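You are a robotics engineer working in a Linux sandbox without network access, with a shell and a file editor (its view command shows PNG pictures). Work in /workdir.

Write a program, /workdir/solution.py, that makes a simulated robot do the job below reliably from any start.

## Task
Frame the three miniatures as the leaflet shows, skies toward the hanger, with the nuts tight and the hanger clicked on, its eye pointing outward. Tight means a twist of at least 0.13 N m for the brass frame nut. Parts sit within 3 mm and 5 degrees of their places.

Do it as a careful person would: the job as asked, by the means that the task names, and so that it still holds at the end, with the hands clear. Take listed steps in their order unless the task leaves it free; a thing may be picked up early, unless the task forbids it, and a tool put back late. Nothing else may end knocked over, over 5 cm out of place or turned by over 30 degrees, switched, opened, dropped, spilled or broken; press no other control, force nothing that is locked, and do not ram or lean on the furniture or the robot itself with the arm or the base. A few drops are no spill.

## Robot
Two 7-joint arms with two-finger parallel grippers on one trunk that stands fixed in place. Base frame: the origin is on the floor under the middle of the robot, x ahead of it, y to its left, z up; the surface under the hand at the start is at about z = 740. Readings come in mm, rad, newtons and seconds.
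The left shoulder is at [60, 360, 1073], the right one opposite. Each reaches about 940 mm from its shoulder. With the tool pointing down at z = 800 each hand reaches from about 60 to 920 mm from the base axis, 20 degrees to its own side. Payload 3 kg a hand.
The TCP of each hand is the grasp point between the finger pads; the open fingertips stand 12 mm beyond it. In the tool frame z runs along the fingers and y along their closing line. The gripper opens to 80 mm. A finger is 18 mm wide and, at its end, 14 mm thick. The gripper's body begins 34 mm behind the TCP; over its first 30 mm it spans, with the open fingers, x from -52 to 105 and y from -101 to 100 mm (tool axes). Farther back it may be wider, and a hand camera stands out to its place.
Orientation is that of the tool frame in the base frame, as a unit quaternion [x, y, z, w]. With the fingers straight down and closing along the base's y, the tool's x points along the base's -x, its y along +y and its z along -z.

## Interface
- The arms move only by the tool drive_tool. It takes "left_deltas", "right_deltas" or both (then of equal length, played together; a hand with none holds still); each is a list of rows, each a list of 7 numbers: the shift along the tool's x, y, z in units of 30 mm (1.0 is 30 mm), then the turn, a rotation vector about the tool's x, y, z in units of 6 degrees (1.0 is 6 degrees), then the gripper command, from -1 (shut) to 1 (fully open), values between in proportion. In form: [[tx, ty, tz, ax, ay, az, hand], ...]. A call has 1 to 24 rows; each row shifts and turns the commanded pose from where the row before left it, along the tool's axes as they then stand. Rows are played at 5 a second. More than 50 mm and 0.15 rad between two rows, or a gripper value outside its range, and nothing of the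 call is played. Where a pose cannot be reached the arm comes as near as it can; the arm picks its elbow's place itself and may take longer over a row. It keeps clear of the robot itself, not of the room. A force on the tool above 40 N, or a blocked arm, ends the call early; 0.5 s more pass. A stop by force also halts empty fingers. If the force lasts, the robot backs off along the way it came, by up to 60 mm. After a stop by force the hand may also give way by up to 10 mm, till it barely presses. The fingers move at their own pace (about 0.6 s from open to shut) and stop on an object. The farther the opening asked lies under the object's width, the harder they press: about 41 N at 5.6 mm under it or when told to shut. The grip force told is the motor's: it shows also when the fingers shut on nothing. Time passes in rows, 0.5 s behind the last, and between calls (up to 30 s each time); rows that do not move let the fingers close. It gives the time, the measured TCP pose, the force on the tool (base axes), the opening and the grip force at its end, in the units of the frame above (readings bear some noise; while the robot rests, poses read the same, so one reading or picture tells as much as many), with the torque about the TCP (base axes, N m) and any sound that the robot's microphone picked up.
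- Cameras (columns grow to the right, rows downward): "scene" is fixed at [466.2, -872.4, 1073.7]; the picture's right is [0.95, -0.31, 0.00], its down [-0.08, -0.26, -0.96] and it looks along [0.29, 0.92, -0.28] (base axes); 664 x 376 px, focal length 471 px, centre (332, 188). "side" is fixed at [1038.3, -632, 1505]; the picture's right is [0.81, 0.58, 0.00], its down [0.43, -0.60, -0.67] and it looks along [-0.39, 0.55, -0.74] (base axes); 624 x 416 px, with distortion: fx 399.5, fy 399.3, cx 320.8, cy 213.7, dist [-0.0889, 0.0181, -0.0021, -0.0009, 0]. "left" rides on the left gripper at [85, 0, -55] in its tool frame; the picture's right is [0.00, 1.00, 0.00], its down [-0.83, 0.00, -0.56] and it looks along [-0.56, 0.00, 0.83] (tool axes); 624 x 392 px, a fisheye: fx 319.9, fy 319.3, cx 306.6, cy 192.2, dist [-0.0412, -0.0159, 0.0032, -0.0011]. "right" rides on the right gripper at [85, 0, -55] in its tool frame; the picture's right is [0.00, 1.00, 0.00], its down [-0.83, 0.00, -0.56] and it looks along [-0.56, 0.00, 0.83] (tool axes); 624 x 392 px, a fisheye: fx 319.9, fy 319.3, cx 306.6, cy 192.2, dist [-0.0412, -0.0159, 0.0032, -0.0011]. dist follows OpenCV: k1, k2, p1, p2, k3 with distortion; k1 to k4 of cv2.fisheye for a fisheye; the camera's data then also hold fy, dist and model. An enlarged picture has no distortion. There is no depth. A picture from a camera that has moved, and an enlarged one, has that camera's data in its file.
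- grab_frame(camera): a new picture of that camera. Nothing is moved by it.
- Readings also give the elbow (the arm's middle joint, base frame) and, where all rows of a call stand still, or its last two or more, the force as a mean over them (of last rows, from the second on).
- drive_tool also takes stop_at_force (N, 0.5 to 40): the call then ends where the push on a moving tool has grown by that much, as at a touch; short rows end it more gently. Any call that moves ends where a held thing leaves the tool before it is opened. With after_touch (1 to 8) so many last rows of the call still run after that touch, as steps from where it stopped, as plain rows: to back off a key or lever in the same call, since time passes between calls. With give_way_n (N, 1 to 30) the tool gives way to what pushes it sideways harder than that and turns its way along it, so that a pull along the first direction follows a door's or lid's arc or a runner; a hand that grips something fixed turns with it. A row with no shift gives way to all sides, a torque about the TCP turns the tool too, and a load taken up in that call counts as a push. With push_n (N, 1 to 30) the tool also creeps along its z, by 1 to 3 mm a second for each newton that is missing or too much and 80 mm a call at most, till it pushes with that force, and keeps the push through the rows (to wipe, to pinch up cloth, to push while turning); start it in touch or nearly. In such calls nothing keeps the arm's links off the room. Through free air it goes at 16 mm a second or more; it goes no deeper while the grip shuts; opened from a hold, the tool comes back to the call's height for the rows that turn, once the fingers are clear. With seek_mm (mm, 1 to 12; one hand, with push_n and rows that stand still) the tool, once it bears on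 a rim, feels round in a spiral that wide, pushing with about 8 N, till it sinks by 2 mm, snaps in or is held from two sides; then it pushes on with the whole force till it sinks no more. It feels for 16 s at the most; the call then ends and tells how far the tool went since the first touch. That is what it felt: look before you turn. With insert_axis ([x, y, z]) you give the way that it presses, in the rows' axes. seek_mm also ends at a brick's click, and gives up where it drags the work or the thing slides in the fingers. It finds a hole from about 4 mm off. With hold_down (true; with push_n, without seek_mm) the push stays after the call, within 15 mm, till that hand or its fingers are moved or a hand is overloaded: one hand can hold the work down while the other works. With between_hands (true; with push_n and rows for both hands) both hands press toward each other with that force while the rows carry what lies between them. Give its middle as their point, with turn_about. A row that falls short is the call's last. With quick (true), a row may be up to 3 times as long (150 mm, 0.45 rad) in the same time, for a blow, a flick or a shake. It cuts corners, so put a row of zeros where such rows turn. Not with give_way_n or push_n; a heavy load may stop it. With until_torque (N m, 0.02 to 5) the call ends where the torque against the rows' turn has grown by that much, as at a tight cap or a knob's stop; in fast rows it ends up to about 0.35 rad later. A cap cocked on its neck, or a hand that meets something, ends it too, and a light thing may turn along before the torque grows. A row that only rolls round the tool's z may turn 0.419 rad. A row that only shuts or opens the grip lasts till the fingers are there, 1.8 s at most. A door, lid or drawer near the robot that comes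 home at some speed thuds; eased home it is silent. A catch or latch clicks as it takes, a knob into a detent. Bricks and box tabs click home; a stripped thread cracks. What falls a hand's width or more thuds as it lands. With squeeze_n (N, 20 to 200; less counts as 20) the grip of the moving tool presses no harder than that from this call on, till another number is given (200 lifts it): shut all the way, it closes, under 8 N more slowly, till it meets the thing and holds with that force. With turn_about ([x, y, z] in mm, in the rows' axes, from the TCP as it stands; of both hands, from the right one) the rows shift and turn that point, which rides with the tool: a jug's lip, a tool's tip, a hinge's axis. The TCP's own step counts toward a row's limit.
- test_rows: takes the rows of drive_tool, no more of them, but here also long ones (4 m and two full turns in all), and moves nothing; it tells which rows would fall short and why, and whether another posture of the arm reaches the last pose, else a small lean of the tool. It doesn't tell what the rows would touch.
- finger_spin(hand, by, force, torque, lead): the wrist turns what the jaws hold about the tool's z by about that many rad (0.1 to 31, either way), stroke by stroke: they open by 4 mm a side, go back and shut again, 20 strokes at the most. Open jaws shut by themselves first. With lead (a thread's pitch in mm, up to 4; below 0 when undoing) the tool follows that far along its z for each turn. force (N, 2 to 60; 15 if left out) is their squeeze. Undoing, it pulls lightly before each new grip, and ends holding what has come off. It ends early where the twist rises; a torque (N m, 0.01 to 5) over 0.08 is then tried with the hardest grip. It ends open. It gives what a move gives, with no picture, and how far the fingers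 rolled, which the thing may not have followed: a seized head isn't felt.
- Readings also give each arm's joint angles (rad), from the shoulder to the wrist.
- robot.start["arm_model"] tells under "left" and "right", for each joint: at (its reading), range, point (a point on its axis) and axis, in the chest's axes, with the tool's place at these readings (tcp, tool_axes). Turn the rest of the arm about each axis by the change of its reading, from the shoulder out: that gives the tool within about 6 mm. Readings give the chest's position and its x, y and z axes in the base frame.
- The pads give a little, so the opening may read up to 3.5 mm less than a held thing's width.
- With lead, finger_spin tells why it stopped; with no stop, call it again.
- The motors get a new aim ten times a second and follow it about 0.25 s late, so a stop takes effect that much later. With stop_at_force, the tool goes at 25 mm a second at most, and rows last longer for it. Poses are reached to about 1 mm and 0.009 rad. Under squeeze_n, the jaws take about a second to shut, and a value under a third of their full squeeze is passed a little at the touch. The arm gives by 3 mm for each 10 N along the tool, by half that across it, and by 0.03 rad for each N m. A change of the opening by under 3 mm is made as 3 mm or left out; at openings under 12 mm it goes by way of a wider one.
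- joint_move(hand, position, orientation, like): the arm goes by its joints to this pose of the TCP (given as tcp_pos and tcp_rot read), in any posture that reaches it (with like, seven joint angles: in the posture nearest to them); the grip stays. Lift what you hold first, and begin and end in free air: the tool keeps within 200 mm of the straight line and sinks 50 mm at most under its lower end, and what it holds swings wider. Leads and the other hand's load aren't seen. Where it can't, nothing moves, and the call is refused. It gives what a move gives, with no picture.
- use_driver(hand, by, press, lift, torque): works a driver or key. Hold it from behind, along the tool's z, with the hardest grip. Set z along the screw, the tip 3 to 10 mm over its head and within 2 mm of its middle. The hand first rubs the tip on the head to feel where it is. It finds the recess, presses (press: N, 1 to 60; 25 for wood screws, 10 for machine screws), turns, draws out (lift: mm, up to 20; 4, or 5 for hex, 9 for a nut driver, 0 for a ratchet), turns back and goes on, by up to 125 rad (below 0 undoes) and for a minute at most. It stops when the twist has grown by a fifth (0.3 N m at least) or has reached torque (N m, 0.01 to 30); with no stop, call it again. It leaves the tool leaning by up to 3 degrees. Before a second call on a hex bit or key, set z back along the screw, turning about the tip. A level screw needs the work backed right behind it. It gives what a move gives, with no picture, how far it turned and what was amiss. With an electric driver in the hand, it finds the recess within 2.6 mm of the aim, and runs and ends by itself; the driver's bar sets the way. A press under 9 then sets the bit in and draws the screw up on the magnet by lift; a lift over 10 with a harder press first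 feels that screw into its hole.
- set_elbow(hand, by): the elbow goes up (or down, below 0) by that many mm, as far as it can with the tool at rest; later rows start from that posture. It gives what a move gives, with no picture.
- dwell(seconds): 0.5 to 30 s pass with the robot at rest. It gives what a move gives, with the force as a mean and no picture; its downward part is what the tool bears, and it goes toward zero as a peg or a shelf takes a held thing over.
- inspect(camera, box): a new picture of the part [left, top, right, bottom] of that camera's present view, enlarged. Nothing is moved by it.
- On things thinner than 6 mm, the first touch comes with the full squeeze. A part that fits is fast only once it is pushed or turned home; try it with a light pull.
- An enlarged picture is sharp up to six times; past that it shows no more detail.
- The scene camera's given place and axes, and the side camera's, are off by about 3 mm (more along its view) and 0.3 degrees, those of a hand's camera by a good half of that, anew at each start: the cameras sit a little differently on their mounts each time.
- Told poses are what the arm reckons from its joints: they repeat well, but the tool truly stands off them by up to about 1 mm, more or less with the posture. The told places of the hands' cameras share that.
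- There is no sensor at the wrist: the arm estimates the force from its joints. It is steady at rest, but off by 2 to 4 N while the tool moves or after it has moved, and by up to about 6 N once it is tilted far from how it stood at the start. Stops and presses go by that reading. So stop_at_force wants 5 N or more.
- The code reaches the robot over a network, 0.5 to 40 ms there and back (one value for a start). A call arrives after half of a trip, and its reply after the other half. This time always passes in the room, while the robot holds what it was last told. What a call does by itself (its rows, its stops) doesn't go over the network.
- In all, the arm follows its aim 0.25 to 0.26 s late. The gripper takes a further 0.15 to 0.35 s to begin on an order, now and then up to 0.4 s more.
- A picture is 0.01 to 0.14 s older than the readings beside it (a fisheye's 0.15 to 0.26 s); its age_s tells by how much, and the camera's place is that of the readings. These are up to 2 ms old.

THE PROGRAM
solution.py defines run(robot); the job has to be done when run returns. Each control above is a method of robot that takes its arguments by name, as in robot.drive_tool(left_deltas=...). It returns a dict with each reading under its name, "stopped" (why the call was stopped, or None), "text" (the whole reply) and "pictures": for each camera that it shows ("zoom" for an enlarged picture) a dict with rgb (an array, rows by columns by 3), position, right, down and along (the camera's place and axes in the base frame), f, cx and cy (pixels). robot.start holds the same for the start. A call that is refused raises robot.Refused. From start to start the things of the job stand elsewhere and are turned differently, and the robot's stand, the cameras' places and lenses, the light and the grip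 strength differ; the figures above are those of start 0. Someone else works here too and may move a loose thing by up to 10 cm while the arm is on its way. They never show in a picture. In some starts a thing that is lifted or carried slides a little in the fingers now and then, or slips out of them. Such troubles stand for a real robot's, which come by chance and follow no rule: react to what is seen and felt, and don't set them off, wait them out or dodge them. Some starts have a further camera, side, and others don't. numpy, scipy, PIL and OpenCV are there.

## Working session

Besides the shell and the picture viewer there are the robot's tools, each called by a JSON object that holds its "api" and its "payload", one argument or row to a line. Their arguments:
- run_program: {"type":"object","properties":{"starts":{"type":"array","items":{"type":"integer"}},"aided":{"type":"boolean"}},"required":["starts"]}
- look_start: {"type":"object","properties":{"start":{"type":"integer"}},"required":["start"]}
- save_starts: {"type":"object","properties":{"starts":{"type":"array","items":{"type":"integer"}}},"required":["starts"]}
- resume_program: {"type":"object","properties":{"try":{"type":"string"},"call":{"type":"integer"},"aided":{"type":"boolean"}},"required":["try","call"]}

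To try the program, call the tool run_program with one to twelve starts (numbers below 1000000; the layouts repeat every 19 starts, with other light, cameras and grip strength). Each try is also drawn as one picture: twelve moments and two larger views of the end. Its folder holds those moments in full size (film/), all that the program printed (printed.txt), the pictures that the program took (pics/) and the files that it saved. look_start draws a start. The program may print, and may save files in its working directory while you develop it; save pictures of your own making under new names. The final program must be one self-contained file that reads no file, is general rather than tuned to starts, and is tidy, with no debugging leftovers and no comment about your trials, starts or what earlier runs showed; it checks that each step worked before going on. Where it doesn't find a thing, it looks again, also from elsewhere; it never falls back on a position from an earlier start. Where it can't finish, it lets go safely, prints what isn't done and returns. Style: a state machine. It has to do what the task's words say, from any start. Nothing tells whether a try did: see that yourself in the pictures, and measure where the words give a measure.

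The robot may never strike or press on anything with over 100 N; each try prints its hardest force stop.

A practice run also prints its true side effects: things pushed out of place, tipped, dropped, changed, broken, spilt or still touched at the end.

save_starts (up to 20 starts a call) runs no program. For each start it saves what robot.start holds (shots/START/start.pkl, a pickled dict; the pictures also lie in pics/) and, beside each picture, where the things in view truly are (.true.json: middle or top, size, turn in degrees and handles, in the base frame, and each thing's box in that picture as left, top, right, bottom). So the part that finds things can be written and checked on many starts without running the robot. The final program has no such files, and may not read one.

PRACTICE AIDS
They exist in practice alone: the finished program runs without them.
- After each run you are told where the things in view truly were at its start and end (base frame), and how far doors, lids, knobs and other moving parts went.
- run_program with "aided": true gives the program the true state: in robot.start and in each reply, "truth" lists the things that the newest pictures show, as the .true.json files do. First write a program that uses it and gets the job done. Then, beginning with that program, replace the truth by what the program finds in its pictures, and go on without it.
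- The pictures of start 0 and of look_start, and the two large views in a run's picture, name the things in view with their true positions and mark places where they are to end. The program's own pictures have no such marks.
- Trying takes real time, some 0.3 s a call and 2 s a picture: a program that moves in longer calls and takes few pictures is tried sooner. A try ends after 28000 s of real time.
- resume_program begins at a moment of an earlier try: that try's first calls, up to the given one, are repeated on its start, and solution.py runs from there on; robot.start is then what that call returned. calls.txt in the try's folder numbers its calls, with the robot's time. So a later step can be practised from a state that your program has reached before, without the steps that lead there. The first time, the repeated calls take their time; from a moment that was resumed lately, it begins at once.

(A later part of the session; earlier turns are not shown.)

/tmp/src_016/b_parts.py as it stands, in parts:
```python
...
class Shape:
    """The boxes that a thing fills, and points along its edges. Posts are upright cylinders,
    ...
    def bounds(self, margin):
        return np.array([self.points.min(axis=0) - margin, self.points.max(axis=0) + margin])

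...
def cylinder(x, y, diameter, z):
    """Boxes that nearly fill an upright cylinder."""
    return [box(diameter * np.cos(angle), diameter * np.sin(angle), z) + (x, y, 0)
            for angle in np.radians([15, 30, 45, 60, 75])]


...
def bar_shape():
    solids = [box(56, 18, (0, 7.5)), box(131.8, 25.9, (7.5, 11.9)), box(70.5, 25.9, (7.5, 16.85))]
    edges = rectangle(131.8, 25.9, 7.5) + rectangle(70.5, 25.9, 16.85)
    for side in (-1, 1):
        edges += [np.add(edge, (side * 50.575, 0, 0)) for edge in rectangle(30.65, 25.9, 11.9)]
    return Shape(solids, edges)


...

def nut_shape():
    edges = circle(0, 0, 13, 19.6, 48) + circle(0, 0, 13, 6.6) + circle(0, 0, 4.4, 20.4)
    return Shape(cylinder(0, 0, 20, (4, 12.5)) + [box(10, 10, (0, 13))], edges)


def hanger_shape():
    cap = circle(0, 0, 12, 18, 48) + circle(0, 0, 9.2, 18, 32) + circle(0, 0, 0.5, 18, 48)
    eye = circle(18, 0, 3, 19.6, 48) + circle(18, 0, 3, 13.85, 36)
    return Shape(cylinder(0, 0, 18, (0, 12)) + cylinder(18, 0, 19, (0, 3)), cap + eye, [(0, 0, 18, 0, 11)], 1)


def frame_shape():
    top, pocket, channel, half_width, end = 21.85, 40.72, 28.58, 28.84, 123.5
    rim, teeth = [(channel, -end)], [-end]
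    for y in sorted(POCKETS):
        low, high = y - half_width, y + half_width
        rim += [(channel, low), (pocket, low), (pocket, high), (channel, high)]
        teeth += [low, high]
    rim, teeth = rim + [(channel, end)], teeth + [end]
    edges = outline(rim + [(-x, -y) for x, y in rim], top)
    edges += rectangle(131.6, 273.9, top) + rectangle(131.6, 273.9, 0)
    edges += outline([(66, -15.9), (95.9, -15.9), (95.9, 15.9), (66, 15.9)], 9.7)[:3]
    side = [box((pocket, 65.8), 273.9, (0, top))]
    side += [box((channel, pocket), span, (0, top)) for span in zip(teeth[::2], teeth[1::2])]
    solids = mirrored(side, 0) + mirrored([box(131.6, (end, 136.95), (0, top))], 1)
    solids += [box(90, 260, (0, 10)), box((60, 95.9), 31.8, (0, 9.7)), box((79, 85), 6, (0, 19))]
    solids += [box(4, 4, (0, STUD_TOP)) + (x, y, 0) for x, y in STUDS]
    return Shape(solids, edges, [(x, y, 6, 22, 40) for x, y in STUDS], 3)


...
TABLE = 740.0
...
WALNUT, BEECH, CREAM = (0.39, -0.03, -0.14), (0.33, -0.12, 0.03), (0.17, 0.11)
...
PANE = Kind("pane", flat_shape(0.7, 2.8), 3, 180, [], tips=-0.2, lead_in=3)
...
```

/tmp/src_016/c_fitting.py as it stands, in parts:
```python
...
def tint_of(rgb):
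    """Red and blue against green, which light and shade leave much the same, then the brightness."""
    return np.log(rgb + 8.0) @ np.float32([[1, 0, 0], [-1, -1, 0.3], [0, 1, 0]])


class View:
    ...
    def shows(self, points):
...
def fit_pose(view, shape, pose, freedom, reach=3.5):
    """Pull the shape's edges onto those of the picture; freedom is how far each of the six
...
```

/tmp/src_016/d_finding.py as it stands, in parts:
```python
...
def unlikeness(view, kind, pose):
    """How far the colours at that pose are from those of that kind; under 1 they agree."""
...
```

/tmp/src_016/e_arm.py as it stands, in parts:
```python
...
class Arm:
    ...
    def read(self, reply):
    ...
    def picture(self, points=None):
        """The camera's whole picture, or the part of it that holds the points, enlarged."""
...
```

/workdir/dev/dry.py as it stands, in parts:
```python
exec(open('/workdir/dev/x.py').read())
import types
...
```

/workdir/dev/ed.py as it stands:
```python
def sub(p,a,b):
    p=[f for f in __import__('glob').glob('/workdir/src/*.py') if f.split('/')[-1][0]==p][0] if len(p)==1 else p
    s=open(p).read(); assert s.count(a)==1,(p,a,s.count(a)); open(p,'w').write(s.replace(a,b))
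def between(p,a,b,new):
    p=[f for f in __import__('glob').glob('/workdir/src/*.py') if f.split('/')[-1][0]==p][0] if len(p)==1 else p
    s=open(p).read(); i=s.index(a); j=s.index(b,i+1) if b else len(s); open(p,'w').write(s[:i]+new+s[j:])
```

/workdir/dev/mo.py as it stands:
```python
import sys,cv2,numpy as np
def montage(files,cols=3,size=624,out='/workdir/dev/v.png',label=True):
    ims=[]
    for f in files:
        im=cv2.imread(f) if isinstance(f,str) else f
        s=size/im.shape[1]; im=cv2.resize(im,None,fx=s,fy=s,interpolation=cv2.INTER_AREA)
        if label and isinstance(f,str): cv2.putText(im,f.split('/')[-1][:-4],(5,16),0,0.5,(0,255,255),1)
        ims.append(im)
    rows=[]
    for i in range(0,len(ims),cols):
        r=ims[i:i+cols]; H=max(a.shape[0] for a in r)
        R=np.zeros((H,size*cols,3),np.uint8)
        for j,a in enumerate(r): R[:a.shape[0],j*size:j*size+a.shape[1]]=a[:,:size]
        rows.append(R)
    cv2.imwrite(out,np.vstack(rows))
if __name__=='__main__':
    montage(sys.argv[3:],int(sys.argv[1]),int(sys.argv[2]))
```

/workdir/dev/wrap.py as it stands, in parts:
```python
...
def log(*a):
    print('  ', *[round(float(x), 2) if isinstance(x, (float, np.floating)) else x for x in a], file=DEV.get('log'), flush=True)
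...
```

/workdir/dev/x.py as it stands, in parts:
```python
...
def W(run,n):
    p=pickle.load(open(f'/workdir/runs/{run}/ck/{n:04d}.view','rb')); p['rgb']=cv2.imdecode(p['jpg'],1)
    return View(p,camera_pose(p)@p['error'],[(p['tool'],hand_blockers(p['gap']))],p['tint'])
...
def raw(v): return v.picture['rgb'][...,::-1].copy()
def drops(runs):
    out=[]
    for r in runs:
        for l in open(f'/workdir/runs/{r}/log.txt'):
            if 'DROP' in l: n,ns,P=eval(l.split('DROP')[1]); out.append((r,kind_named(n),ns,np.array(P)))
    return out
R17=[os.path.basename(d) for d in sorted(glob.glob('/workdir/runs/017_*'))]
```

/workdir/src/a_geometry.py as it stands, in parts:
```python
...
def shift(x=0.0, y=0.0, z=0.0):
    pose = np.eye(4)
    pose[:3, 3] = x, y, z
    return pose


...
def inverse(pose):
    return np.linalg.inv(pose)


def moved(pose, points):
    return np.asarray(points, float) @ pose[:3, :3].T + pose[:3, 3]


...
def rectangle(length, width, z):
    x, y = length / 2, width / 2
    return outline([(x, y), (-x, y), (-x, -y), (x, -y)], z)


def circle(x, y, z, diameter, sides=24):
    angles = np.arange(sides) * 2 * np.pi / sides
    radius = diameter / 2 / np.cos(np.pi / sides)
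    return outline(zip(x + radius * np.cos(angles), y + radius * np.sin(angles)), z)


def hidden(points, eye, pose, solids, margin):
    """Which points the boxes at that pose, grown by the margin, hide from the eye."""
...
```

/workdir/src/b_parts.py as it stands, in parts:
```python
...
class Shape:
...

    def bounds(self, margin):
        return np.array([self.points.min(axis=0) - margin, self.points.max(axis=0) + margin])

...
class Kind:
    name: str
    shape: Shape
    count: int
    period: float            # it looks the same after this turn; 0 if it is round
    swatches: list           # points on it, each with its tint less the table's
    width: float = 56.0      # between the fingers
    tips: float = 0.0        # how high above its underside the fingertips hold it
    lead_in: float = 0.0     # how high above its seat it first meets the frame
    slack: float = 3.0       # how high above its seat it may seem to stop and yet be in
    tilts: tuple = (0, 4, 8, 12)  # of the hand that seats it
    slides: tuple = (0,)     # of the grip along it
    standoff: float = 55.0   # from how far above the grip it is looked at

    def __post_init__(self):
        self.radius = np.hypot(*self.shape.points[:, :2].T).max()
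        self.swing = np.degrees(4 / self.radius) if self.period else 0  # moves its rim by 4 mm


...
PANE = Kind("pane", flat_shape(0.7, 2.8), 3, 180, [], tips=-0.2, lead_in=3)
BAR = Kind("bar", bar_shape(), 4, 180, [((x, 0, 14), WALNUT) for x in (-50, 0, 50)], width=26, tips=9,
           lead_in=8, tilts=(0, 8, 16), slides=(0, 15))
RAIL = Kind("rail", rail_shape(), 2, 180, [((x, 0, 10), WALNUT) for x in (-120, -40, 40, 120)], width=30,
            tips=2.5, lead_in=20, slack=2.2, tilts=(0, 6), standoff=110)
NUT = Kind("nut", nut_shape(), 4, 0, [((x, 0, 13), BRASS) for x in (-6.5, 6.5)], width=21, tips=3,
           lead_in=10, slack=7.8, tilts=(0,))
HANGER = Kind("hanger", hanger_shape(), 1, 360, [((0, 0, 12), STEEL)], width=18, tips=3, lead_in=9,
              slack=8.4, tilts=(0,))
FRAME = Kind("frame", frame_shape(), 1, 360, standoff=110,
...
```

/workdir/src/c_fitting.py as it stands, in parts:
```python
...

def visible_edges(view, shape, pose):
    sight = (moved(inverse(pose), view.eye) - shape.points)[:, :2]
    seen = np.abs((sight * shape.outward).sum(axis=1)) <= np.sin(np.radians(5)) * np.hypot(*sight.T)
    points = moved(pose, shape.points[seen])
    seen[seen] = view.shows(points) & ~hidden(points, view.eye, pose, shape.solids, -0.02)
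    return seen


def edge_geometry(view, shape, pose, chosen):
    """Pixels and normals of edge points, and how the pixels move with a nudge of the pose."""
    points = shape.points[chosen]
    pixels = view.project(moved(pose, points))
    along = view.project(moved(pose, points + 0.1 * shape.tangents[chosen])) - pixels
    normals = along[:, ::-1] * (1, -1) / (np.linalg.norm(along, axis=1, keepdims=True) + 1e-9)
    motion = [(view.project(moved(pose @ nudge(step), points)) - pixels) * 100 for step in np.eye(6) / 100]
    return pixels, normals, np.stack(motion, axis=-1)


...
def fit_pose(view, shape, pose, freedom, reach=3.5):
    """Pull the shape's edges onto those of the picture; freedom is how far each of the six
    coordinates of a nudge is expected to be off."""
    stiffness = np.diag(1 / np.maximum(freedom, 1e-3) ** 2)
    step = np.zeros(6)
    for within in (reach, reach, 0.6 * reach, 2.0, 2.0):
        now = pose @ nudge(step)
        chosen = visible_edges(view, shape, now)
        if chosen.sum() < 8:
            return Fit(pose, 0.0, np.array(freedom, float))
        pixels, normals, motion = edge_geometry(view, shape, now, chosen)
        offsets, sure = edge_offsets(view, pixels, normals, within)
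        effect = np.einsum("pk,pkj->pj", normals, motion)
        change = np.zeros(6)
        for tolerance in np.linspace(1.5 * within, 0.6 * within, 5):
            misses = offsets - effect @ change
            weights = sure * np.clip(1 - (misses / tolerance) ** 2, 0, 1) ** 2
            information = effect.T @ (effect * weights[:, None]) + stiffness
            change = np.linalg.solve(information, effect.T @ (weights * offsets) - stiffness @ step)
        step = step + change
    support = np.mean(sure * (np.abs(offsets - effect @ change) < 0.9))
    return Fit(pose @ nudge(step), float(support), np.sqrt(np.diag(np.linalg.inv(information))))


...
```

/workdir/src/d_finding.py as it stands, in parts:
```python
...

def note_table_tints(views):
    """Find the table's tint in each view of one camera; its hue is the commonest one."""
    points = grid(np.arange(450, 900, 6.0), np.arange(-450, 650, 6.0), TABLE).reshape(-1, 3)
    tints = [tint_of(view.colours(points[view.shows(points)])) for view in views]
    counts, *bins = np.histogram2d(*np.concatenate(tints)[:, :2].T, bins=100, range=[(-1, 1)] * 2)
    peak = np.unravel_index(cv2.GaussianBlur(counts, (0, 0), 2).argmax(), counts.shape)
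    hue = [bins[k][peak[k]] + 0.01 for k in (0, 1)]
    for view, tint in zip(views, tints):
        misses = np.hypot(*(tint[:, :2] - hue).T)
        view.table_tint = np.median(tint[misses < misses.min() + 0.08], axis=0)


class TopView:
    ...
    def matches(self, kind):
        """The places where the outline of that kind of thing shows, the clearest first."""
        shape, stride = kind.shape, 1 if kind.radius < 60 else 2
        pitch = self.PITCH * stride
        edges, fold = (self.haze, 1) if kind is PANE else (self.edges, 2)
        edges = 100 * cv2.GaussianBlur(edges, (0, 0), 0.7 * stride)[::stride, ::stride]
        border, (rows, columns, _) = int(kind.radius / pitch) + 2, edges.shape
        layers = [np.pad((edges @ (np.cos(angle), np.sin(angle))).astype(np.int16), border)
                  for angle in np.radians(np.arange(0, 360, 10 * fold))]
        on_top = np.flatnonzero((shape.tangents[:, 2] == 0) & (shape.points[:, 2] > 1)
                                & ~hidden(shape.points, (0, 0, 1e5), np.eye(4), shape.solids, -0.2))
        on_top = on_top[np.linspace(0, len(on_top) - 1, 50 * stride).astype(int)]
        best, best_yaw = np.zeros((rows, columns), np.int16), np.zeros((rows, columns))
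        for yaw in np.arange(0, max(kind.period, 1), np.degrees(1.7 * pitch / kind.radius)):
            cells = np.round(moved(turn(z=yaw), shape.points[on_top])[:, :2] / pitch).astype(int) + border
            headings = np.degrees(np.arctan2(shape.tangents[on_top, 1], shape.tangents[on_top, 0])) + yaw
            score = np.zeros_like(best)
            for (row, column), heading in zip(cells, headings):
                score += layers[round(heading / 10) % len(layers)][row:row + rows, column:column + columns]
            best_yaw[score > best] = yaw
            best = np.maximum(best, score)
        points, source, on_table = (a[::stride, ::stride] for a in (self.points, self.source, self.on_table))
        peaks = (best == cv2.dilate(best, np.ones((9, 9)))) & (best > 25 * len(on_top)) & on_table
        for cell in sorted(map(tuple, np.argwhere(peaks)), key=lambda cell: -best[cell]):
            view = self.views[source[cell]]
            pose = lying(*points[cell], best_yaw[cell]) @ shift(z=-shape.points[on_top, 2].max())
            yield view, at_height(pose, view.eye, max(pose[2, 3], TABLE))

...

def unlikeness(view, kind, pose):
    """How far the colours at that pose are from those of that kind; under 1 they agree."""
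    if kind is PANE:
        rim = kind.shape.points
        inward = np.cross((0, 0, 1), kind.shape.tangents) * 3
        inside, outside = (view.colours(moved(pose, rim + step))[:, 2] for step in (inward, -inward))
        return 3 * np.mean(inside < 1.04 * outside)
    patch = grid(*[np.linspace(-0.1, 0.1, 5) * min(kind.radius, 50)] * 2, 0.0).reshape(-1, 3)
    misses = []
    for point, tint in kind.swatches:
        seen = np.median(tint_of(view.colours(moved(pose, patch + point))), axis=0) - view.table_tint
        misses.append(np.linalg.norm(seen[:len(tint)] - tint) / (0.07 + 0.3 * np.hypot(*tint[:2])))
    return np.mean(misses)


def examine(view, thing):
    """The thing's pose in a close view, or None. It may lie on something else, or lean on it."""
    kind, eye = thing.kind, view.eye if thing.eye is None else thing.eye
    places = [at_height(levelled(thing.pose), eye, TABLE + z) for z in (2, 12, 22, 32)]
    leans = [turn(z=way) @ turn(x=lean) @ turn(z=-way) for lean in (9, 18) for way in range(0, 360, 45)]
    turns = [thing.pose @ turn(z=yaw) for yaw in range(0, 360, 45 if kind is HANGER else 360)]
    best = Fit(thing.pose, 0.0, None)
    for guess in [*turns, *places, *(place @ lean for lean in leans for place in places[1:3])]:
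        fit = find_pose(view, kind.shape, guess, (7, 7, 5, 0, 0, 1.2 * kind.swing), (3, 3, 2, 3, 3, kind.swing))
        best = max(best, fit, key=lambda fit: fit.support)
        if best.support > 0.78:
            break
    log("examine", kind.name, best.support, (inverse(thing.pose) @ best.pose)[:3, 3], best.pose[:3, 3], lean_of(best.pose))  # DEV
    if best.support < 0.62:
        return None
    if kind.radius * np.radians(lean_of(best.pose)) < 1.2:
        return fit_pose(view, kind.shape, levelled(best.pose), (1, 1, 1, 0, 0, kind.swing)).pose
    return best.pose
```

View /workdir/dev/v.png

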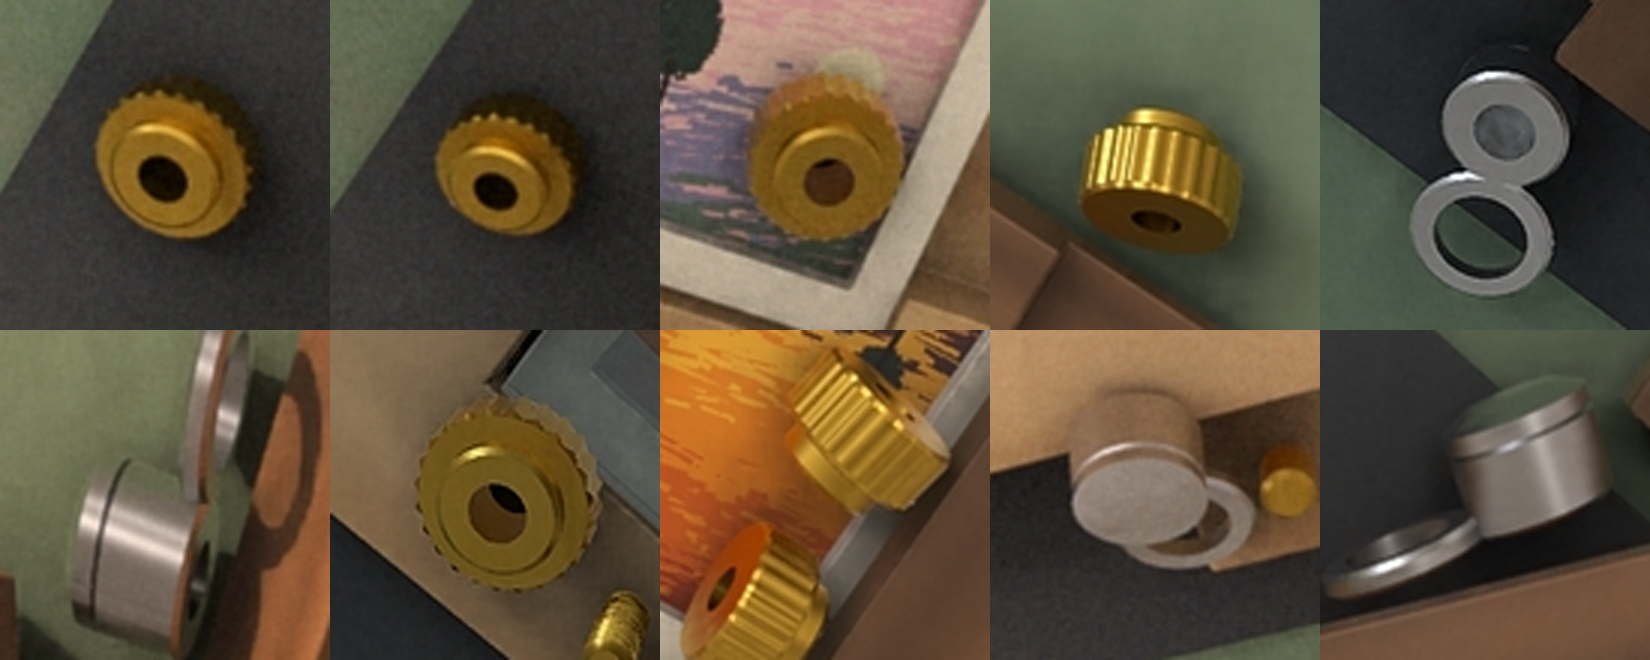

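```bash
cd /workdir && export OMP_NUM_THREADS=1; cat runs/016_start{39,41,43,55,91,47,56}/log.txt runs/017*/log.txt | python3 -c "
import sys,collections,numpy as np
for key in ('examine','check'):
    pass
d=collections.defaultdict(list)
for l in sys.stdin:
    w=l.replace(' miniature','').split()
    if w[0] in('examine','check'): d[w[0],w[1]].append(float(w[2]))
for k,v in sorted(d.items()): print(k,len(v),np.sort(v)[:12],np.median(v))
"
python3 - <<'E'
exec(open('dev/ed.py').read())
sub('b','''    edges = rectangle(131.8, 25.9, 7.5) + rectangle(70.5, 25.9, 16.85)
''','''    edges = rectangle(56, 18, 0) + rectangle(131.8, 25.9, 7.5) + rectangle(70.5, 25.9, 16.85)
''')
between('b','def nut_shape','def frame_shape','''def nut_shape():
    head = circle(0, 0, 13, 19.6, 48) + circle(0, 0, 13, 6.6) + circle(0, 0, 4.4, 20.4)
    boss = circle(0, 0, 0, 12.8) + circle(0, 0, 0, 6.6)
    solids = cylinder(0, 0, 20, (4, 12.5)) + cylinder(0, 0, 13, (0, 13))
    return Shape(solids, head + boss, [(0, 0, 21, 4.4, 12.5)], 1.5)


def hanger_shape():
    cap = circle(0, 0, 12, 18, 48) + circle(0, 0, 9.2, 18, 32) + circle(0, 0, 0.5, 18, 48) + circle(0, 0, 0, 8.6)
    eye = circle(18, 0, 3, 19.6, 48) + circle(18, 0, 3, 13.85, 36)
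    return Shape(cylinder(0, 0, 18, (0, 12)) + cylinder(18, 0, 19, (0, 3)), cap + eye, [(0, 0, 18, 0, 11)], 1)


''')
E
sed -n '/def between/,$p' dev/ed.py; grep -c "def frame_shape" src/b_parts.py
```

```text
('check', 'bar') 27 [0.8  0.88 0.9  0.9  0.92 0.93 0.94 0.95 0.96 0.96 0.97 0.97] 0.97
('check', 'blue') 12 [0.93 0.95 0.95 0.95 0.95 0.96 0.97 0.98 0.98 0.98 0.98 0.99] 0.965
('check', 'hanger') 5 [0.88 0.89 0.9  0.9  0.93] 0.9
('check', 'nut') 20 [0.85 0.88 0.89 0.91 0.91 0.91 0.92 0.92 0.94 0.95 0.95 0.96] 0.95
('check', 'orange') 12 [0.85 0.86 0.86 0.87 0.89 0.9  0.9  0.9  0.92 0.92 0.92 0.94] 0.9
('check', 'pane') 30 [0.93 0.94 0.94 0.95 0.95 0.95 0.96 0.97 0.97 0.98 1.   1.  ] 1.0
('check', 'pink') 15 [0.9  0.91 0.92 0.92 0.93 0.93 0.94 0.94 0.95 0.96 0.96 0.96] 0.94
('check', 'rail') 10 [0.89 0.92 0.93 0.93 0.94 0.95 0.97 0.97 0.97 0.97] 0.945
('check', 'spacer') 36 [0.74 0.76 0.77 0.77 0.77 0.77 0.77 0.78 0.78 0.78 0.78 0.78] 0.79
('examine', 'bar') 54 [0.73 0.79 0.79 0.8  0.81 0.81 0.82 0.82 0.83 0.83 0.84 0.85] 0.9
('examine', 'blue') 17 [0.79 0.84 0.95 0.97 0.97 0.98 0.98 0.98 0.98 0.99 0.99 0.99] 0.98
('examine', 'hanger') 18 [0.31 0.69 0.69 0.86 0.89 0.9  0.91 0.91 0.91 0.91 0.92 0.92] 0.91
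('examine', 'nut') 39 [0.09 0.09 0.78 0.81 0.91 0.92 0.92 0.92 0.93 0.93 0.93 0.93] 0.96
('examine', 'orange') 17 [0.66 0.71 0.94 0.94 0.95 0.95 0.96 0.96 0.96 0.97 0.97 0.97] 0.96
('examine', 'pane') 39 [0.92 0.94 0.97 0.97 0.98 0.98 0.98 0.98 0.98 0.98 0.98 0.98] 0.99
('examine', 'pink') 22 [0.61 0.63 0.67 0.77 0.82 0.99 0.99 0.99 0.99 0.99 0.99 0.99] 0.99
('examine', 'rail') 28 [0.73 0.76 0.77 0.8  0.95 0.95 0.96 0.96 0.96 0.96 0.96 0.96] 0.96
('examine', 'spacer') 38 [0.83 0.83 0.85 0.86 0.88 0.89 0.89 0.89 0.89 0.89 0.9  0.9 ] 0.92
def between(p,a,b,new):
    p=[f for f in __import__('glob').glob('/workdir/src/*.py') if f.split('/')[-1][0]==p][0] if len(p)==1 else p
    s=open(p).read(); i=s.index(a); j=s.index(b,i+1) if b else len(s); open(p,'w').write(s[:i]+new+s[j:])
1
```

```bash
cd /workdir && export OMP_NUM_THREADS=1; python3 - <<'E'
exec(open('dev/ed.py').read())
sub('b','''    standoff: float = 55.0   # from how far above the grip it is looked at
''','''    standoff: float = 55.0   # from how far above the grip it is looked at
    tumble: tuple = (55, 25)  # how far it may come to lie turned about its x and y after a fall
''')
sub('b',"lead_in=8, tilts=(0, 8, 16), slides=(0, 15))","lead_in=8, tilts=(0, 8, 16), slides=(0, 15), tumble=(180, 20))")
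sub('b',"tilts=(0, 6), standoff=110)","tilts=(0, 6), standoff=110, tumble=(45, 9))")
sub('b',"slack=7.8, tilts=(0,))","slack=7.8, tilts=(0,), tumble=(180, 0))")
sub('b',"slack=8.4, tilts=(0,))","slack=8.4, tilts=(0,), tumble=(180, 45))")
between('d','def examine','','''class Search:
    """Looks for a thing that may lie anyhow: poses are drawn at random, and the likeliest are
    bettered in small steps until their edges lie on those of the picture."""
    HEADINGS, POINTS = 12, 36

    def __init__(self, view, kind):
        self.view, self.kind, self.random = view, kind, np.random.default_rng(0)
        shape, (low, high) = kind.shape, kind.shape.bounds(0)
        self.middle, self.half = (low + high) / 2, (high - low) / 2
        self.sights = Rotation.random(150, 0).apply((0, 0, 1))
        chosen = []
        for sight in self.sights:
            seen = np.flatnonzero(facing(shape, self.middle + 300 * sight))
            chosen.append(seen[np.linspace(0, len(seen) - 1, self.POINTS).astype(int)])
        self.points = np.float32(shape.points - self.middle)[np.array(chosen)].swapaxes(1, 2).copy()
        self.tangents = np.float32(shape.tangents)[np.array(chosen)].swapaxes(1, 2).copy()

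    def edge_distances(self, length):
        """For each heading, how far the pixels are from an edge of that length that runs that way."""
        slopes = [slope / (self.view.image + 20) for slope in self.view.slopes]
        x, y = np.meshgrid(*[np.arange(-length // 2, length // 2 + 1)] * 2)
        strengths = []
        for angle in np.arange(self.HEADINGS) * np.pi / self.HEADINGS:
            cos, sin = np.float32([np.cos(angle), np.sin(angle)])
            line = np.exp(-(x * sin - y * cos) ** 2 - (x * x + y * y) * 4 / length ** 2)
            slope = cv2.filter2D(slopes[0] * sin - slopes[1] * cos, -1, line / line.sum())
            strengths.append(np.linalg.norm(slope, axis=2))
        least = np.maximum(0.02, 0.75 * cv2.dilate(np.max(strengths, axis=0), np.ones((3, 3))))
        return [cv2.distanceTransform(np.uint8(strength < least), cv2.DIST_L2, 3) for strength in strengths]

    def scores(self, maps, turns, places):
        """How well the poses, given in the camera's axes, lie on the maps of nearness to edges."""
        lens, (width, height) = self.view.picture, self.view.size
        turns, places = np.float32(turns), np.float32(places)
        sights = (np.einsum("nij,ni->nj", turns, -places) @ np.float32(self.sights.T)).argmax(axis=1)
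        x, y, z = (turns @ self.points[sights] + places[..., None]).swapaxes(0, 1)
        dx, dy, dz = (turns @ self.tangents[sights]).swapaxes(0, 1)
        headings = np.rint(np.arctan2(dy * z - y * dz, dx * z - x * dz) * (self.HEADINGS / np.pi)).astype(int)
        columns = np.clip(x / z * lens["f"] + lens["cx"], 0, width - 1).astype(int)
        rows = np.clip(y / z * lens["f"] + lens["cy"], 0, height - 1).astype(int)
        return maps[headings % self.HEADINGS, rows, columns].mean(axis=1)

    def draw(self, centre, radius, count):
        """Random poses on or a little above the table, in the camera's axes."""
        shares = self.random.uniform(-1, 1, (count, 6))
        shares[:, 1:4] *= self.random.choice([0, 0.5, 1, 1], (count, 3))
        turns = Rotation.from_euler("ZYX", shares[:, :3] * (180, *self.kind.tumble[::-1]), degrees=True).as_matrix()
        heights = TABLE + np.abs(turns[:, 2]) @ self.half + 35 * np.abs(shares[:, 3])
        back = inverse(self.view.pose)
        return back[:3, :3] @ turns, moved(back, np.c_[centre[:2] + radius * shares[:, 4:], heights])

    def vary(self, turns, places, step):
        levers = np.maximum(np.sqrt(self.half @ self.half - self.half ** 2), 15)
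        turned = Rotation.from_rotvec(self.random.normal(size=places.shape) * step / levers).as_matrix()
        depth = self.random.normal(size=(len(places), 1)) * step * min(0.006, 0.4 / self.kind.radius)
        return turns @ turned, places * (1 + depth) + self.random.normal(size=places.shape) * step / 2

    def poses(self, centre, radius):
        """The likeliest poses within the radius of the centre."""
        scale = self.view.picture["f"] / np.linalg.norm(centre - self.view.eye)  # pixels to a mm
        coarse = min(5, self.kind.radius / 5)
        distances = self.edge_distances(2 * int(scale * coarse))
        turns, places = self.draw(centre, radius, int(min(600 * (radius / coarse) ** 2, 8e5)))
        for blur, count in zip(np.geomspace(coarse, 0.7, 4), (1500, 500, 150, 40)):
            maps = [np.exp(-0.5 * (distance / np.float32(blur * scale)) ** 2) for distance in distances]
            maps = np.array([near - 0.6 * cv2.blur(near, (int(8 * blur * scale),) * 2) for near in maps])
            maps[:, [0, -1]] = maps[..., [0, -1]] = 0.1
            scores = np.concatenate([self.scores(maps, turns[k:k + 5000], places[k:k + 5000])
                                     for k in range(0, len(turns), 5000)])
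            best = self.distinct(turns, places, scores)[:count]
            turns, places, scores = turns[best], places[best], scores[best]
            for step in np.geomspace(blur, blur / 4, 60):
                new_turns, new_places = self.vary(turns, places, step)
                new_scores = self.scores(maps, new_turns, new_places)
                better = (new_scores > scores) & self.is_possible(new_turns, new_places)
                turns[better], places[better], scores[better] = new_turns[better], new_places[better], new_scores[better]
        for index in self.distinct(turns, places, scores):
            pose = shift(*places[index])
            pose[:3, :3] = turns[index]
            yield self.view.pose @ pose @ shift(*-self.middle), scores[index]

    def is_possible(self, turns, places):
        """Which poses neither sink into the table nor float high above it."""
        up = self.view.pose[2, :3]
        lowest = places @ up + self.view.eye[2] - np.abs(up @ turns) @ self.half
        return (lowest > TABLE - 6) & (lowest < TABLE + 42)

    def distinct(self, turns, places, scores):
        """The indices of the poses from the best down, less those that are much like a better one."""
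        order = np.argsort(-scores)[:20000]
        cells = np.c_[places[order, :2] / places[order, 2:] * 40, 2 * turns[order, :, 2]]
        return order[np.sort(np.unique(np.rint(cells), axis=0, return_index=True)[1])]
''')
between('c','def visible_edges','def edge_geometry','''def facing(shape, eye):
    """Which of a shape's edge points can be seen from an eye given in its own axes."""
    sight = (eye - shape.points)[:, :2]
    seen = np.abs((sight * shape.outward).sum(axis=1)) <= np.sin(np.radians(5)) * np.hypot(*sight.T)
    seen[seen] = ~hidden(shape.points[seen], eye, np.eye(4), shape.solids, -0.02)
    return seen


def visible_edges(view, shape, pose):
    seen = facing(shape, moved(inverse(pose), view.eye))
    seen[seen] = view.shows(moved(pose, shape.points[seen]))
    return seen


''')
E
cat > dev/ts.py <<'E'
exec(open('/workdir/dev/x.py').read())
D=drops(R17)
def truths(v,k):
    nm={'frame':'back'}.get(k.name,k.name.split()[0])
    return [np.array(t['centre']) for t in v.picture['truth'] if nm in t['name']]
sel=eval(sys.argv[1]); which=int(sys.argv[2]); ims=[]
for i in sel:
    r,k,ns,P=D[i]; v=W(r,ns[which]); t0=time.time(); S=Search(v,k); c=np.r_[P[:2,3],TABLE+15]
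    C=list(S.poses(c,110)); t1=time.time()
    F=[(fit_pose(v,k.shape,p,(2,2,2,4,4,k.swing)),s) for p,s in C]; F.sort(key=lambda f:-f[0].support)
    G=[]
    for f,s in F:
        if all(np.linalg.norm((f.pose-g.pose)[:2,3])>6 for g,_ in G): G.append((f,s))
    T=truths(v,k); im=raw(v); out=[]
    for j,(f,s) in enumerate(G[:5]):
        m=moved(f.pose,S.middle); e=min([np.linalg.norm(m-t) for t in T]) if T else -1
        out.append(f"{f.support:.2f}/{s:.2f}/u{unlikeness(v,k,f.pose):.1f}/"+(f"e{e:.0f}" if T else f"l{np.degrees(np.arccos(f.pose[2,2])):.0f}z{m[2]-TABLE:.0f}"))
        if f.support>.7 or j==0: draw(v,k.shape,f.pose,im,None if j==0 else (255,0,255))
    print(i,k.name[:4],f'{t1-t0:.0f}+{time.time()-t1:.0f}s',' '.join(out),flush=True)
    cv2.putText(im,f'{i}',(10,50),0,1.8,(255,255,0),4); ims.append(im)
if len(sys.argv)>3: montage(ims,int(sys.argv[3]),1900//int(sys.argv[3]))
E
(python3 dev/ts.py '[i for i,d in enumerate(D) if d[1] in FLATS+(RAIL,)]' 0 > /tmp/a.txt &
python3 dev/ts.py '[i for i,d in enumerate(D) if d[1] is BAR]' 0 > /tmp/b.txt; wait); cat /tmp/a.txt /tmp/b.txt
```

```text
0 pink 6+1s 1.00/0.71/u2.1/e53 1.00/0.68/u2.0/e85 1.00/0.67/u1.6/e103 0.99/0.68/u1.6/e113 0.99/0.67/u1.9/e104
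2 spac 6+1s 0.96/0.52/u0.1/e1 0.88/0.47/u1.8/e138 0.87/0.47/u1.1/e113 0.86/0.54/u1.1/e108 0.84/0.48/u2.0/e88
8 pane 6+1s 0.97/0.63/u0.0/e40 0.93/0.60/u0.0/e2 0.86/0.52/u1.8/e21 0.86/0.54/u0.8/e9 0.82/0.55/u2.4/e113
9 pane 6+1s 0.88/0.60/u0.0/e35 0.87/0.53/u2.1/e34 0.84/0.54/u2.4/e43 0.84/0.47/u1.5/e35 0.82/0.46/u2.2/e24
16 pane 6+1s 0.98/0.54/u2.5/e119 0.96/0.54/u2.3/e115 0.96/0.62/u0.2/e2 0.91/0.60/u0.0/e2 0.87/0.62/u0.0/e74
17 pane 7+1s 1.00/0.54/u2.4/e114 1.00/0.53/u2.5/e87 1.00/0.51/u2.5/e125 1.00/0.51/u2.6/e90 0.99/0.53/u2.3/e113
22 rail 6+1s 0.97/0.49/u0.8/e6 0.94/0.43/u1.5/e189 0.93/0.50/u1.1/e117 0.92/0.56/u1.0/e99 0.92/0.42/u0.9/e29
25 blue 6+1s 0.79/0.66/u2.4/e84 0.78/0.65/u2.4/e77 0.78/0.58/u2.4/e112 0.77/0.63/u2.4/e89 0.77/0.55/u3.1/e74
27 rail 5+1s 1.00/0.54/u2.0/e130 1.00/0.54/u1.6/e123 1.00/0.54/u2.0/e140 1.00/0.52/u2.0/e118 1.00/0.51/u1.8/e140
29 pane 5+1s 0.84/0.51/u2.4/e93 0.84/0.53/u2.8/e89 0.82/0.70/u0.1/e2 0.82/0.56/u1.2/e108 0.81/0.52/u2.2/e115
30 spac 5+1s 0.88/0.63/u0.1/e1 0.87/0.52/u2.2/e58 0.83/0.59/u2.3/e62 0.79/0.45/u1.2/e107 0.78/0.48/u1.2/e108
33 blue 6+1s 0.84/0.55/u2.3/e120 0.82/0.58/u2.4/e149 0.81/0.59/u2.3/e110 0.80/0.60/u2.3/e107 0.80/0.55/u2.7/e128
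34 oran 5+1s 0.84/0.60/u2.0/e191 0.82/0.59/u2.3/e99 0.82/0.54/u3.5/e116 0.81/0.56/u2.0/e204 0.81/0.61/u2.3/e136
38 pane 5+1s 0.92/0.49/u2.2/e95 0.86/0.65/u1.6/e64 0.84/0.48/u2.2/e125 0.84/0.53/u2.8/e80 0.82/0.50/u3.0/e88
40 pane 5+1s 0.94/0.52/u2.5/e93 0.84/0.55/u2.5/e57 0.82/0.55/u2.7/e120 0.82/0.56/u2.7/e77 0.80/0.61/u0.4/e1
44 rail 5+1s 1.00/0.61/u0.3/e10 1.00/0.60/u0.3/e32 1.00/0.59/u0.5/e25 1.00/0.57/u0.6/e28 1.00/0.53/u2.0/e94
48 pane 5+1s 1.00/0.49/u2.6/e99 0.89/0.60/u2.0/e36 0.86/0.59/u0.5/e5 0.80/0.55/u2.9/e122 0.79/0.56/u1.3/e17
49 pane 5+1s 0.96/0.63/u0.0/e64 0.94/0.63/u0.0/e4 0.90/0.59/u0.0/e139 0.86/0.51/u1.2/e81 0.82/0.55/u1.1/e80
50 rail 5+1s 1.00/0.60/u1.9/e64 1.00/0.57/u2.1/e75 0.99/0.61/u1.0/e77 0.99/0.57/u1.0/e74 0.99/0.62/u0.6/e70
60 rail 5+1s 0.97/0.56/u0.1/e4 0.92/0.48/u0.1/e17 0.91/0.39/u0.7/e54 0.90/0.40/u0.7/e63 0.88/0.42/u0.6/e24
1 bar 6+1s 0.80/0.43/u1.3/e91 0.78/0.51/u2.0/e100 0.78/0.48/u1.1/e68 0.78/0.45/u0.9/e75 0.77/0.43/u2.0/e120
3 bar 6+1s 0.88/0.54/u0.2/e0 0.85/0.52/u0.2/e2 0.75/0.47/u1.1/e59 0.75/0.47/u0.8/e73 0.74/0.52/u1.6/e84
4 bar 6+1s 0.88/0.51/u0.3/e4 0.82/0.54/u0.2/e5 0.81/0.57/u0.3/e1 0.74/0.41/u0.9/e28 0.70/0.43/u1.3/e56
12 bar 6+1s 0.83/0.49/u0.3/e2 0.71/0.42/u1.2/e134 0.68/0.53/u1.1/e114 0.68/0.44/u1.1/e140 0.66/0.43/u2.3/e141
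13 bar 5+1s 0.92/0.59/u0.7/e3 0.84/0.42/u0.6/e133 0.78/0.51/u1.4/e123 0.76/0.51/u1.4/e157 0.75/0.50/u1.4/e108
14 bar 6+1s 0.77/0.51/u0.4/e1 0.77/0.50/u2.0/e124 0.72/0.46/u2.0/e110 0.68/0.40/u0.4/e6 0.68/0.39/u2.0/e107
20 bar 5+1s 0.90/0.56/u0.6/e2 0.73/0.46/u1.4/e146 0.71/0.44/u1.4/e191 0.71/0.51/u1.4/e132 0.69/0.41/u1.3/e157
23 bar 5+1s 0.87/0.46/u0.6/e2 0.77/0.48/u1.2/e140 0.73/0.48/u0.4/e11 0.72/0.46/u0.4/e6 0.67/0.44/u1.2/e145
24 bar 5+1s 0.85/0.55/u0.2/e1 0.70/0.52/u1.5/e99 0.69/0.42/u1.8/e123 0.67/0.43/u1.0/e63 0.67/0.42/u1.1/e74
28 bar 6+1s 0.83/0.60/u1.0/e2 0.80/0.51/u1.9/e121 0.78/0.47/u1.8/e145 0.76/0.45/u1.9/e135 0.74/0.45/u1.3/e130
31 bar 6+1s 0.98/0.59/u0.7/e3 0.77/0.45/u1.0/e97 0.77/0.47/u2.0/e80 0.75/0.46/u1.6/e99 0.72/0.48/u1.8/e129
36 bar 6+1s 0.83/0.51/u2.2/e207 0.82/0.50/u2.3/e130 0.81/0.52/u1.9/e123 0.80/0.53/u2.2/e185 0.80/0.45/u2.2/e152
37 bar 5+1s 0.87/0.51/u0.4/e2 0.75/0.48/u2.1/e130 0.74/0.45/u1.0/e117 0.74/0.50/u1.0/e138 0.73/0.52/u2.0/e95
41 bar 5+1s 0.85/0.53/u0.3/e1 0.76/0.46/u0.2/e87 0.74/0.43/u0.2/e110 0.73/0.49/u2.0/e118 0.72/0.46/u1.6/e143
42 bar 5+1s 0.88/0.50/u0.3/e4 0.86/0.53/u0.2/e17 0.82/0.49/u0.3/e5 0.80/0.52/u0.3/e12 0.77/0.45/u0.9/e66
43 bar 5+1s 0.82/0.56/u0.2/e2 0.74/0.57/u0.2/e12 0.74/0.50/u1.0/e62 0.74/0.58/u0.3/e2 0.70/0.47/u0.8/e68
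46 bar 5+1s 0.76/0.51/u0.2/e5 0.74/0.52/u1.9/e100 0.70/0.48/u2.0/e92 0.70/0.44/u0.9/e27 0.70/0.54/u1.9/e88
51 bar 5+1s 0.83/0.59/u0.3/e2 0.75/0.46/u2.2/e109 0.74/0.45/u2.2/e108 0.73/0.47/u1.1/e62 0.73/0.46/u2.2/e117
55 bar 5+1s 0.78/0.46/u1.1/e143 0.78/0.50/u1.9/e78 0.75/0.45/u1.1/e166 0.74/0.45/u1.0/e148 0.72/0.46/u1.1/e142
56 bar 5+1s 0.80/0.54/u0.2/e1 0.79/0.41/u2.0/e70 0.78/0.44/u1.1/e94 0.76/0.51/u1.9/e64 0.75/0.47/u1.0/e95
58 bar 5+1s 0.83/0.57/u0.2/e3 0.82/0.48/u2.0/e58 0.78/0.52/u2.0/e58 0.75/0.46/u0.5/e36 0.74/0.46/u1.0/e64
```

```bash
cd /workdir && export OMP_NUM_THREADS=1; python3 - <<'E'
exec(open('dev/ed.py').read())
sub('c','''    support = np.mean(sure * (np.abs(offsets - effect @ change) < 0.9))
''','''    borne_out, lengthwise = sure * (np.abs(offsets - effect @ change) < 0.9), shape.lengthwise()[chosen]
    support = sum(borne_out[group].sum() / max(group.sum(), 1) for group in (lengthwise, ~lengthwise)) / 2
''')
sub('b','''    def bounds(self, margin):''','''    def lengthwise(self):
        return np.abs(self.tangents[:, 0]) > 0.7

    def bounds(self, margin):''')
sub('b',"[((x, 0, 14), WALNUT) for x in (-50, 0, 50)]","[((x, 0, 11), WALNUT) for x in (-50, 0, 50)]")
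sub('d','''            seen = np.flatnonzero(facing(shape, self.middle + 300 * sight))
            chosen.append(seen[np.linspace(0, len(seen) - 1, self.POINTS).astype(int)])
        self.points = np.float32(shape.points - self.middle)[np.array(chosen)].swapaxes(1, 2).copy()
        self.tangents = np.float32(shape.tangents)[np.array(chosen)].swapaxes(1, 2).copy()
''','''            seen, lengthwise = facing(shape, self.middle + 300 * sight), shape.lengthwise()
            chosen.append([*some_of(seen & lengthwise, self.POINTS // 2), *some_of(seen & ~lengthwise, self.POINTS // 2)])
        patches = [point for point, _ in kind.swatches] or [(x, y, 3) for x, y in
                   ((37, 14), (37, -14), (-37, 14), (-37, -14), (20, 25), (20, -25), (-20, 25), (-20, -25))]
        self.points = np.float32([(np.r_[shape.points[some], patches] - self.middle).T for some in chosen])
        self.tangents = np.float32([shape.tangents[some].T for some in chosen])

    def likenesses(self, scale):
        """For each of the thing's swatches, how much the pixels look like it."""
        if self.kind is PANE:
            blue = np.log(self.view.image[..., 2] + 20)
            return [0.5 + 0.5 * np.tanh(30 * (blue - cv2.GaussianBlur(blue, (0, 0), 4 * scale)))] * 8
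        tints = tint_of(self.view.image) - self.view.table_tint
        return [np.exp(-0.5 * tint_miss(tints, tint) ** 2) for _, tint in self.kind.swatches]
''')
sub('d','''        headings = np.rint(np.arctan2(dy * z - y * dz, dx * z - x * dz) * (self.HEADINGS / np.pi)).astype(int)
        columns = np.clip(x / z * lens["f"] + lens["cx"], 0, width - 1).astype(int)
        rows = np.clip(y / z * lens["f"] + lens["cy"], 0, height - 1).astype(int)
        return maps[headings % self.HEADINGS, rows, columns].mean(axis=1)
''','''        x, y, count = x / z, y / z, self.POINTS
        headings = np.arctan2(dy - y[:, :count] * dz, dx - x[:, :count] * dz) * (self.HEADINGS / np.pi)
        columns = np.clip(x * lens["f"] + lens["cx"], 0, width - 1).astype(int)
        rows = np.clip(y * lens["f"] + lens["cy"], 0, height - 1).astype(int)
        edges = maps[np.rint(headings).astype(int) % self.HEADINGS, rows[:, :count], columns[:, :count]]
        colours = maps[np.arange(self.HEADINGS, len(maps)), rows[:, count:], columns[:, count:]]
        return edges.mean(axis=1) + 0.4 * colours.mean(axis=1)
''')
sub('d','''            maps = np.array([near - 0.6 * cv2.blur(near, (int(8 * blur * scale),) * 2) for near in maps])
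''','''            maps = np.float32([near - 0.5 * cv2.blur(near, (int(8 * blur * scale),) * 2) for near in maps]
                              + [cv2.blur(like, (int(blur * scale) + 1,) * 2) for like in likenesses])
''')
sub('d','''        distances = self.edge_distances(2 * int(scale * coarse))
''','''        distances, likenesses = self.edge_distances(2 * int(scale * coarse)), self.likenesses(scale)
''')
sub('d','''        misses.append(np.linalg.norm(seen[:len(tint)] - tint) / (0.07 + 0.3 * np.hypot(*tint[:2])))
''','''        misses.append(tint_miss(seen, tint))
''')
sub('d','''def unlikeness(''','''def tint_miss(seen, tint):
    return np.linalg.norm(seen[..., :len(tint)] - tint, axis=-1) / (0.07 + 0.3 * np.hypot(*tint[:2]))


def unlikeness(''')
sub('d','''def note_table_tints''','''def some_of(chosen, count):
    """So many indices, evenly spread over those that are chosen."""
    return np.flatnonzero(chosen)[np.linspace(0, chosen.sum() - 1, count).astype(int)]


def note_table_tints''')
sub('d','''        on_top = np.flatnonzero((shape.tangents[:, 2] == 0) & (shape.points[:, 2] > 1)
                                & ~hidden(shape.points, (0, 0, 1e5), np.eye(4), shape.solids, -0.2))
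        on_top = on_top[np.linspace(0, len(on_top) - 1, 50 * stride).astype(int)]
''','''        on_top = some_of((shape.tangents[:, 2] == 0) & (shape.points[:, 2] > 1)
                         & ~hidden(shape.points, (0, 0, 1e5), np.eye(4), shape.solids, -0.2), 50 * stride)
''')
sub('/workdir/dev/ts.py',"for p,s in C]; F.sort(","for p,s in C]\n    for f,s in F:\n        f.u=unlikeness(v,k,f.pose); f.support=f.support*np.sqrt(v.shows(moved(f.pose,k.shape.points)).mean())-0.25*max(0,f.u-0.7)\n    F.sort(")
sub('/workdir/dev/ts.py',"G[:5]","G[:4]")
E
(python3 dev/ts.py '[i for i,d in enumerate(D) if d[1] in FLATS+(RAIL,)]' 0 > /tmp/a.txt &
python3 dev/ts.py '[i for i,d in enumerate(D) if d[1] is BAR]' 0 > /tmp/b.txt; wait); cat /tmp/a.txt /tmp/b.txt
```

```text
1 bar 5+1s 0.73/0.78/u0.7/e48 0.71/0.95/u0.2/e1 0.64/0.77/u0.6/e32 0.60/0.80/u0.2/e27
3 bar 5+1s 0.92/1.06/u0.3/e0 0.79/0.99/u0.2/e4 0.72/0.83/u0.4/e28 0.68/0.80/u0.8/e26
4 bar 5+1s 0.91/1.01/u0.3/e3 0.82/1.01/u0.3/e2 0.82/1.01/u0.3/e3 0.69/0.84/u0.3/e13
12 bar 5+1s 0.93/1.01/u0.2/e3 0.53/0.70/u0.8/e77 0.50/0.79/u0.7/e79 0.49/0.86/u0.2/e16
13 bar 5+1s 0.87/0.97/u0.7/e3 0.87/0.83/u0.6/e126 0.59/0.72/u0.7/e14 0.54/0.74/u0.7/e5
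14 bar 5+1s 0.73/0.93/u0.4/e1 0.58/0.80/u0.5/e22 0.57/0.78/u0.4/e13 0.53/0.68/u0.4/e8
20 bar 5+1s 0.86/0.96/u0.6/e4 0.58/0.71/u0.6/e28 0.54/0.79/u0.5/e67 0.54/0.70/u0.6/e36
23 bar 5+1s 0.79/0.88/u0.6/e2 0.56/0.67/u0.6/e69 0.55/0.82/u0.4/e11 0.54/0.74/u0.6/e46
24 bar 5+1s 0.90/1.01/u0.2/e1 0.67/0.73/u0.7/e69 0.65/0.84/u0.2/e26 0.62/0.79/u0.2/e8
28 bar 5+1s 0.72/0.92/u1.1/e3 0.64/0.76/u0.5/e104 0.63/0.77/u0.5/e152 0.62/0.77/u0.5/e114
31 bar 5+1s 0.91/0.87/u0.7/e3 0.66/0.79/u0.5/e85 0.55/0.80/u0.4/e55 0.54/0.79/u0.6/e86
36 bar 5+1s 0.64/0.88/u0.5/e6 0.60/0.77/u0.9/e151 0.59/0.74/u0.9/e83 0.56/0.75/u0.9/e132
37 bar 5+1s 0.77/0.98/u0.4/e3 0.65/0.78/u0.8/e146 0.60/0.78/u0.7/e193 0.60/0.80/u0.4/e15
41 bar 5+1s 0.68/0.90/u0.3/e194 0.65/0.86/u0.5/e216 0.63/0.88/u0.6/e200 0.59/0.84/u0.3/e18
42 bar 5+1s 0.87/1.05/u0.3/e2 0.84/1.00/u0.7/e31 0.84/0.85/u0.2/e3 0.72/0.88/u0.2/e16
43 bar 5+1s 0.83/1.04/u0.3/e2 0.82/1.03/u0.2/e2 0.68/0.84/u0.3/e2 0.61/0.80/u0.3/e8
46 bar 5+1s 1.00/1.04/u0.2/e1 0.73/0.99/u0.1/e1 0.66/0.83/u0.3/e19 0.63/0.81/u0.4/e23
51 bar 5+1s 0.83/1.02/u0.3/e2 0.64/0.78/u0.3/e11 0.58/0.80/u0.3/e40 0.57/0.79/u0.3/e42
55 bar 5+1s 0.66/0.76/u1.0/e157 0.66/0.68/u0.7/e187 0.57/0.70/u0.5/e172 0.56/0.70/u1.0/e71
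56 bar 5+1s 0.79/1.03/u0.2/e1 0.60/0.75/u0.2/e8 0.59/0.86/u0.2/e22 0.58/0.71/u0.4/e24
58 bar 5+1s 0.91/0.98/u0.2/e1 0.77/0.87/u0.5/e6 0.72/0.78/u0.7/e76 0.70/0.84/u0.5/e16Traceback (most recent call last):
  File "/workdir/dev/ts.py", line 8, in <module>
    r,k,ns,P=D[i]; v=W(r,ns[which]); t0=time.time(); S=Search(v,k); c=np.r_[P[:2,3],TABLE+15]
                                                       ~~~~~~^^^^^
  File "/workdir/src/d_finding.py", line 173, in __init__
    chosen.append([*some_of(seen & lengthwise, self.POINTS // 2), *some_of(seen & ~lengthwise, self.POINTS // 2)])
                                                                   ~~~~~~~^^^^^^^^^^^^^^^^^^^^^^^^^^^^^^^^^^^^^^
  File "/workdir/src/d_finding.py", line 18, in some_of
    return np.flatnonzero(chosen)[np.linspace(0, chosen.sum() - 1, count).astype(int)]
           ~~~~~~~~~~~~~~~~~~~~~~^^^^^^^^^^^^^^^^^^^^^^^^^^^^^^^^^^^^^^^^^^^^^^^^^^^^^
IndexError: index 0 is out of bounds for axis 0 with size 0
```

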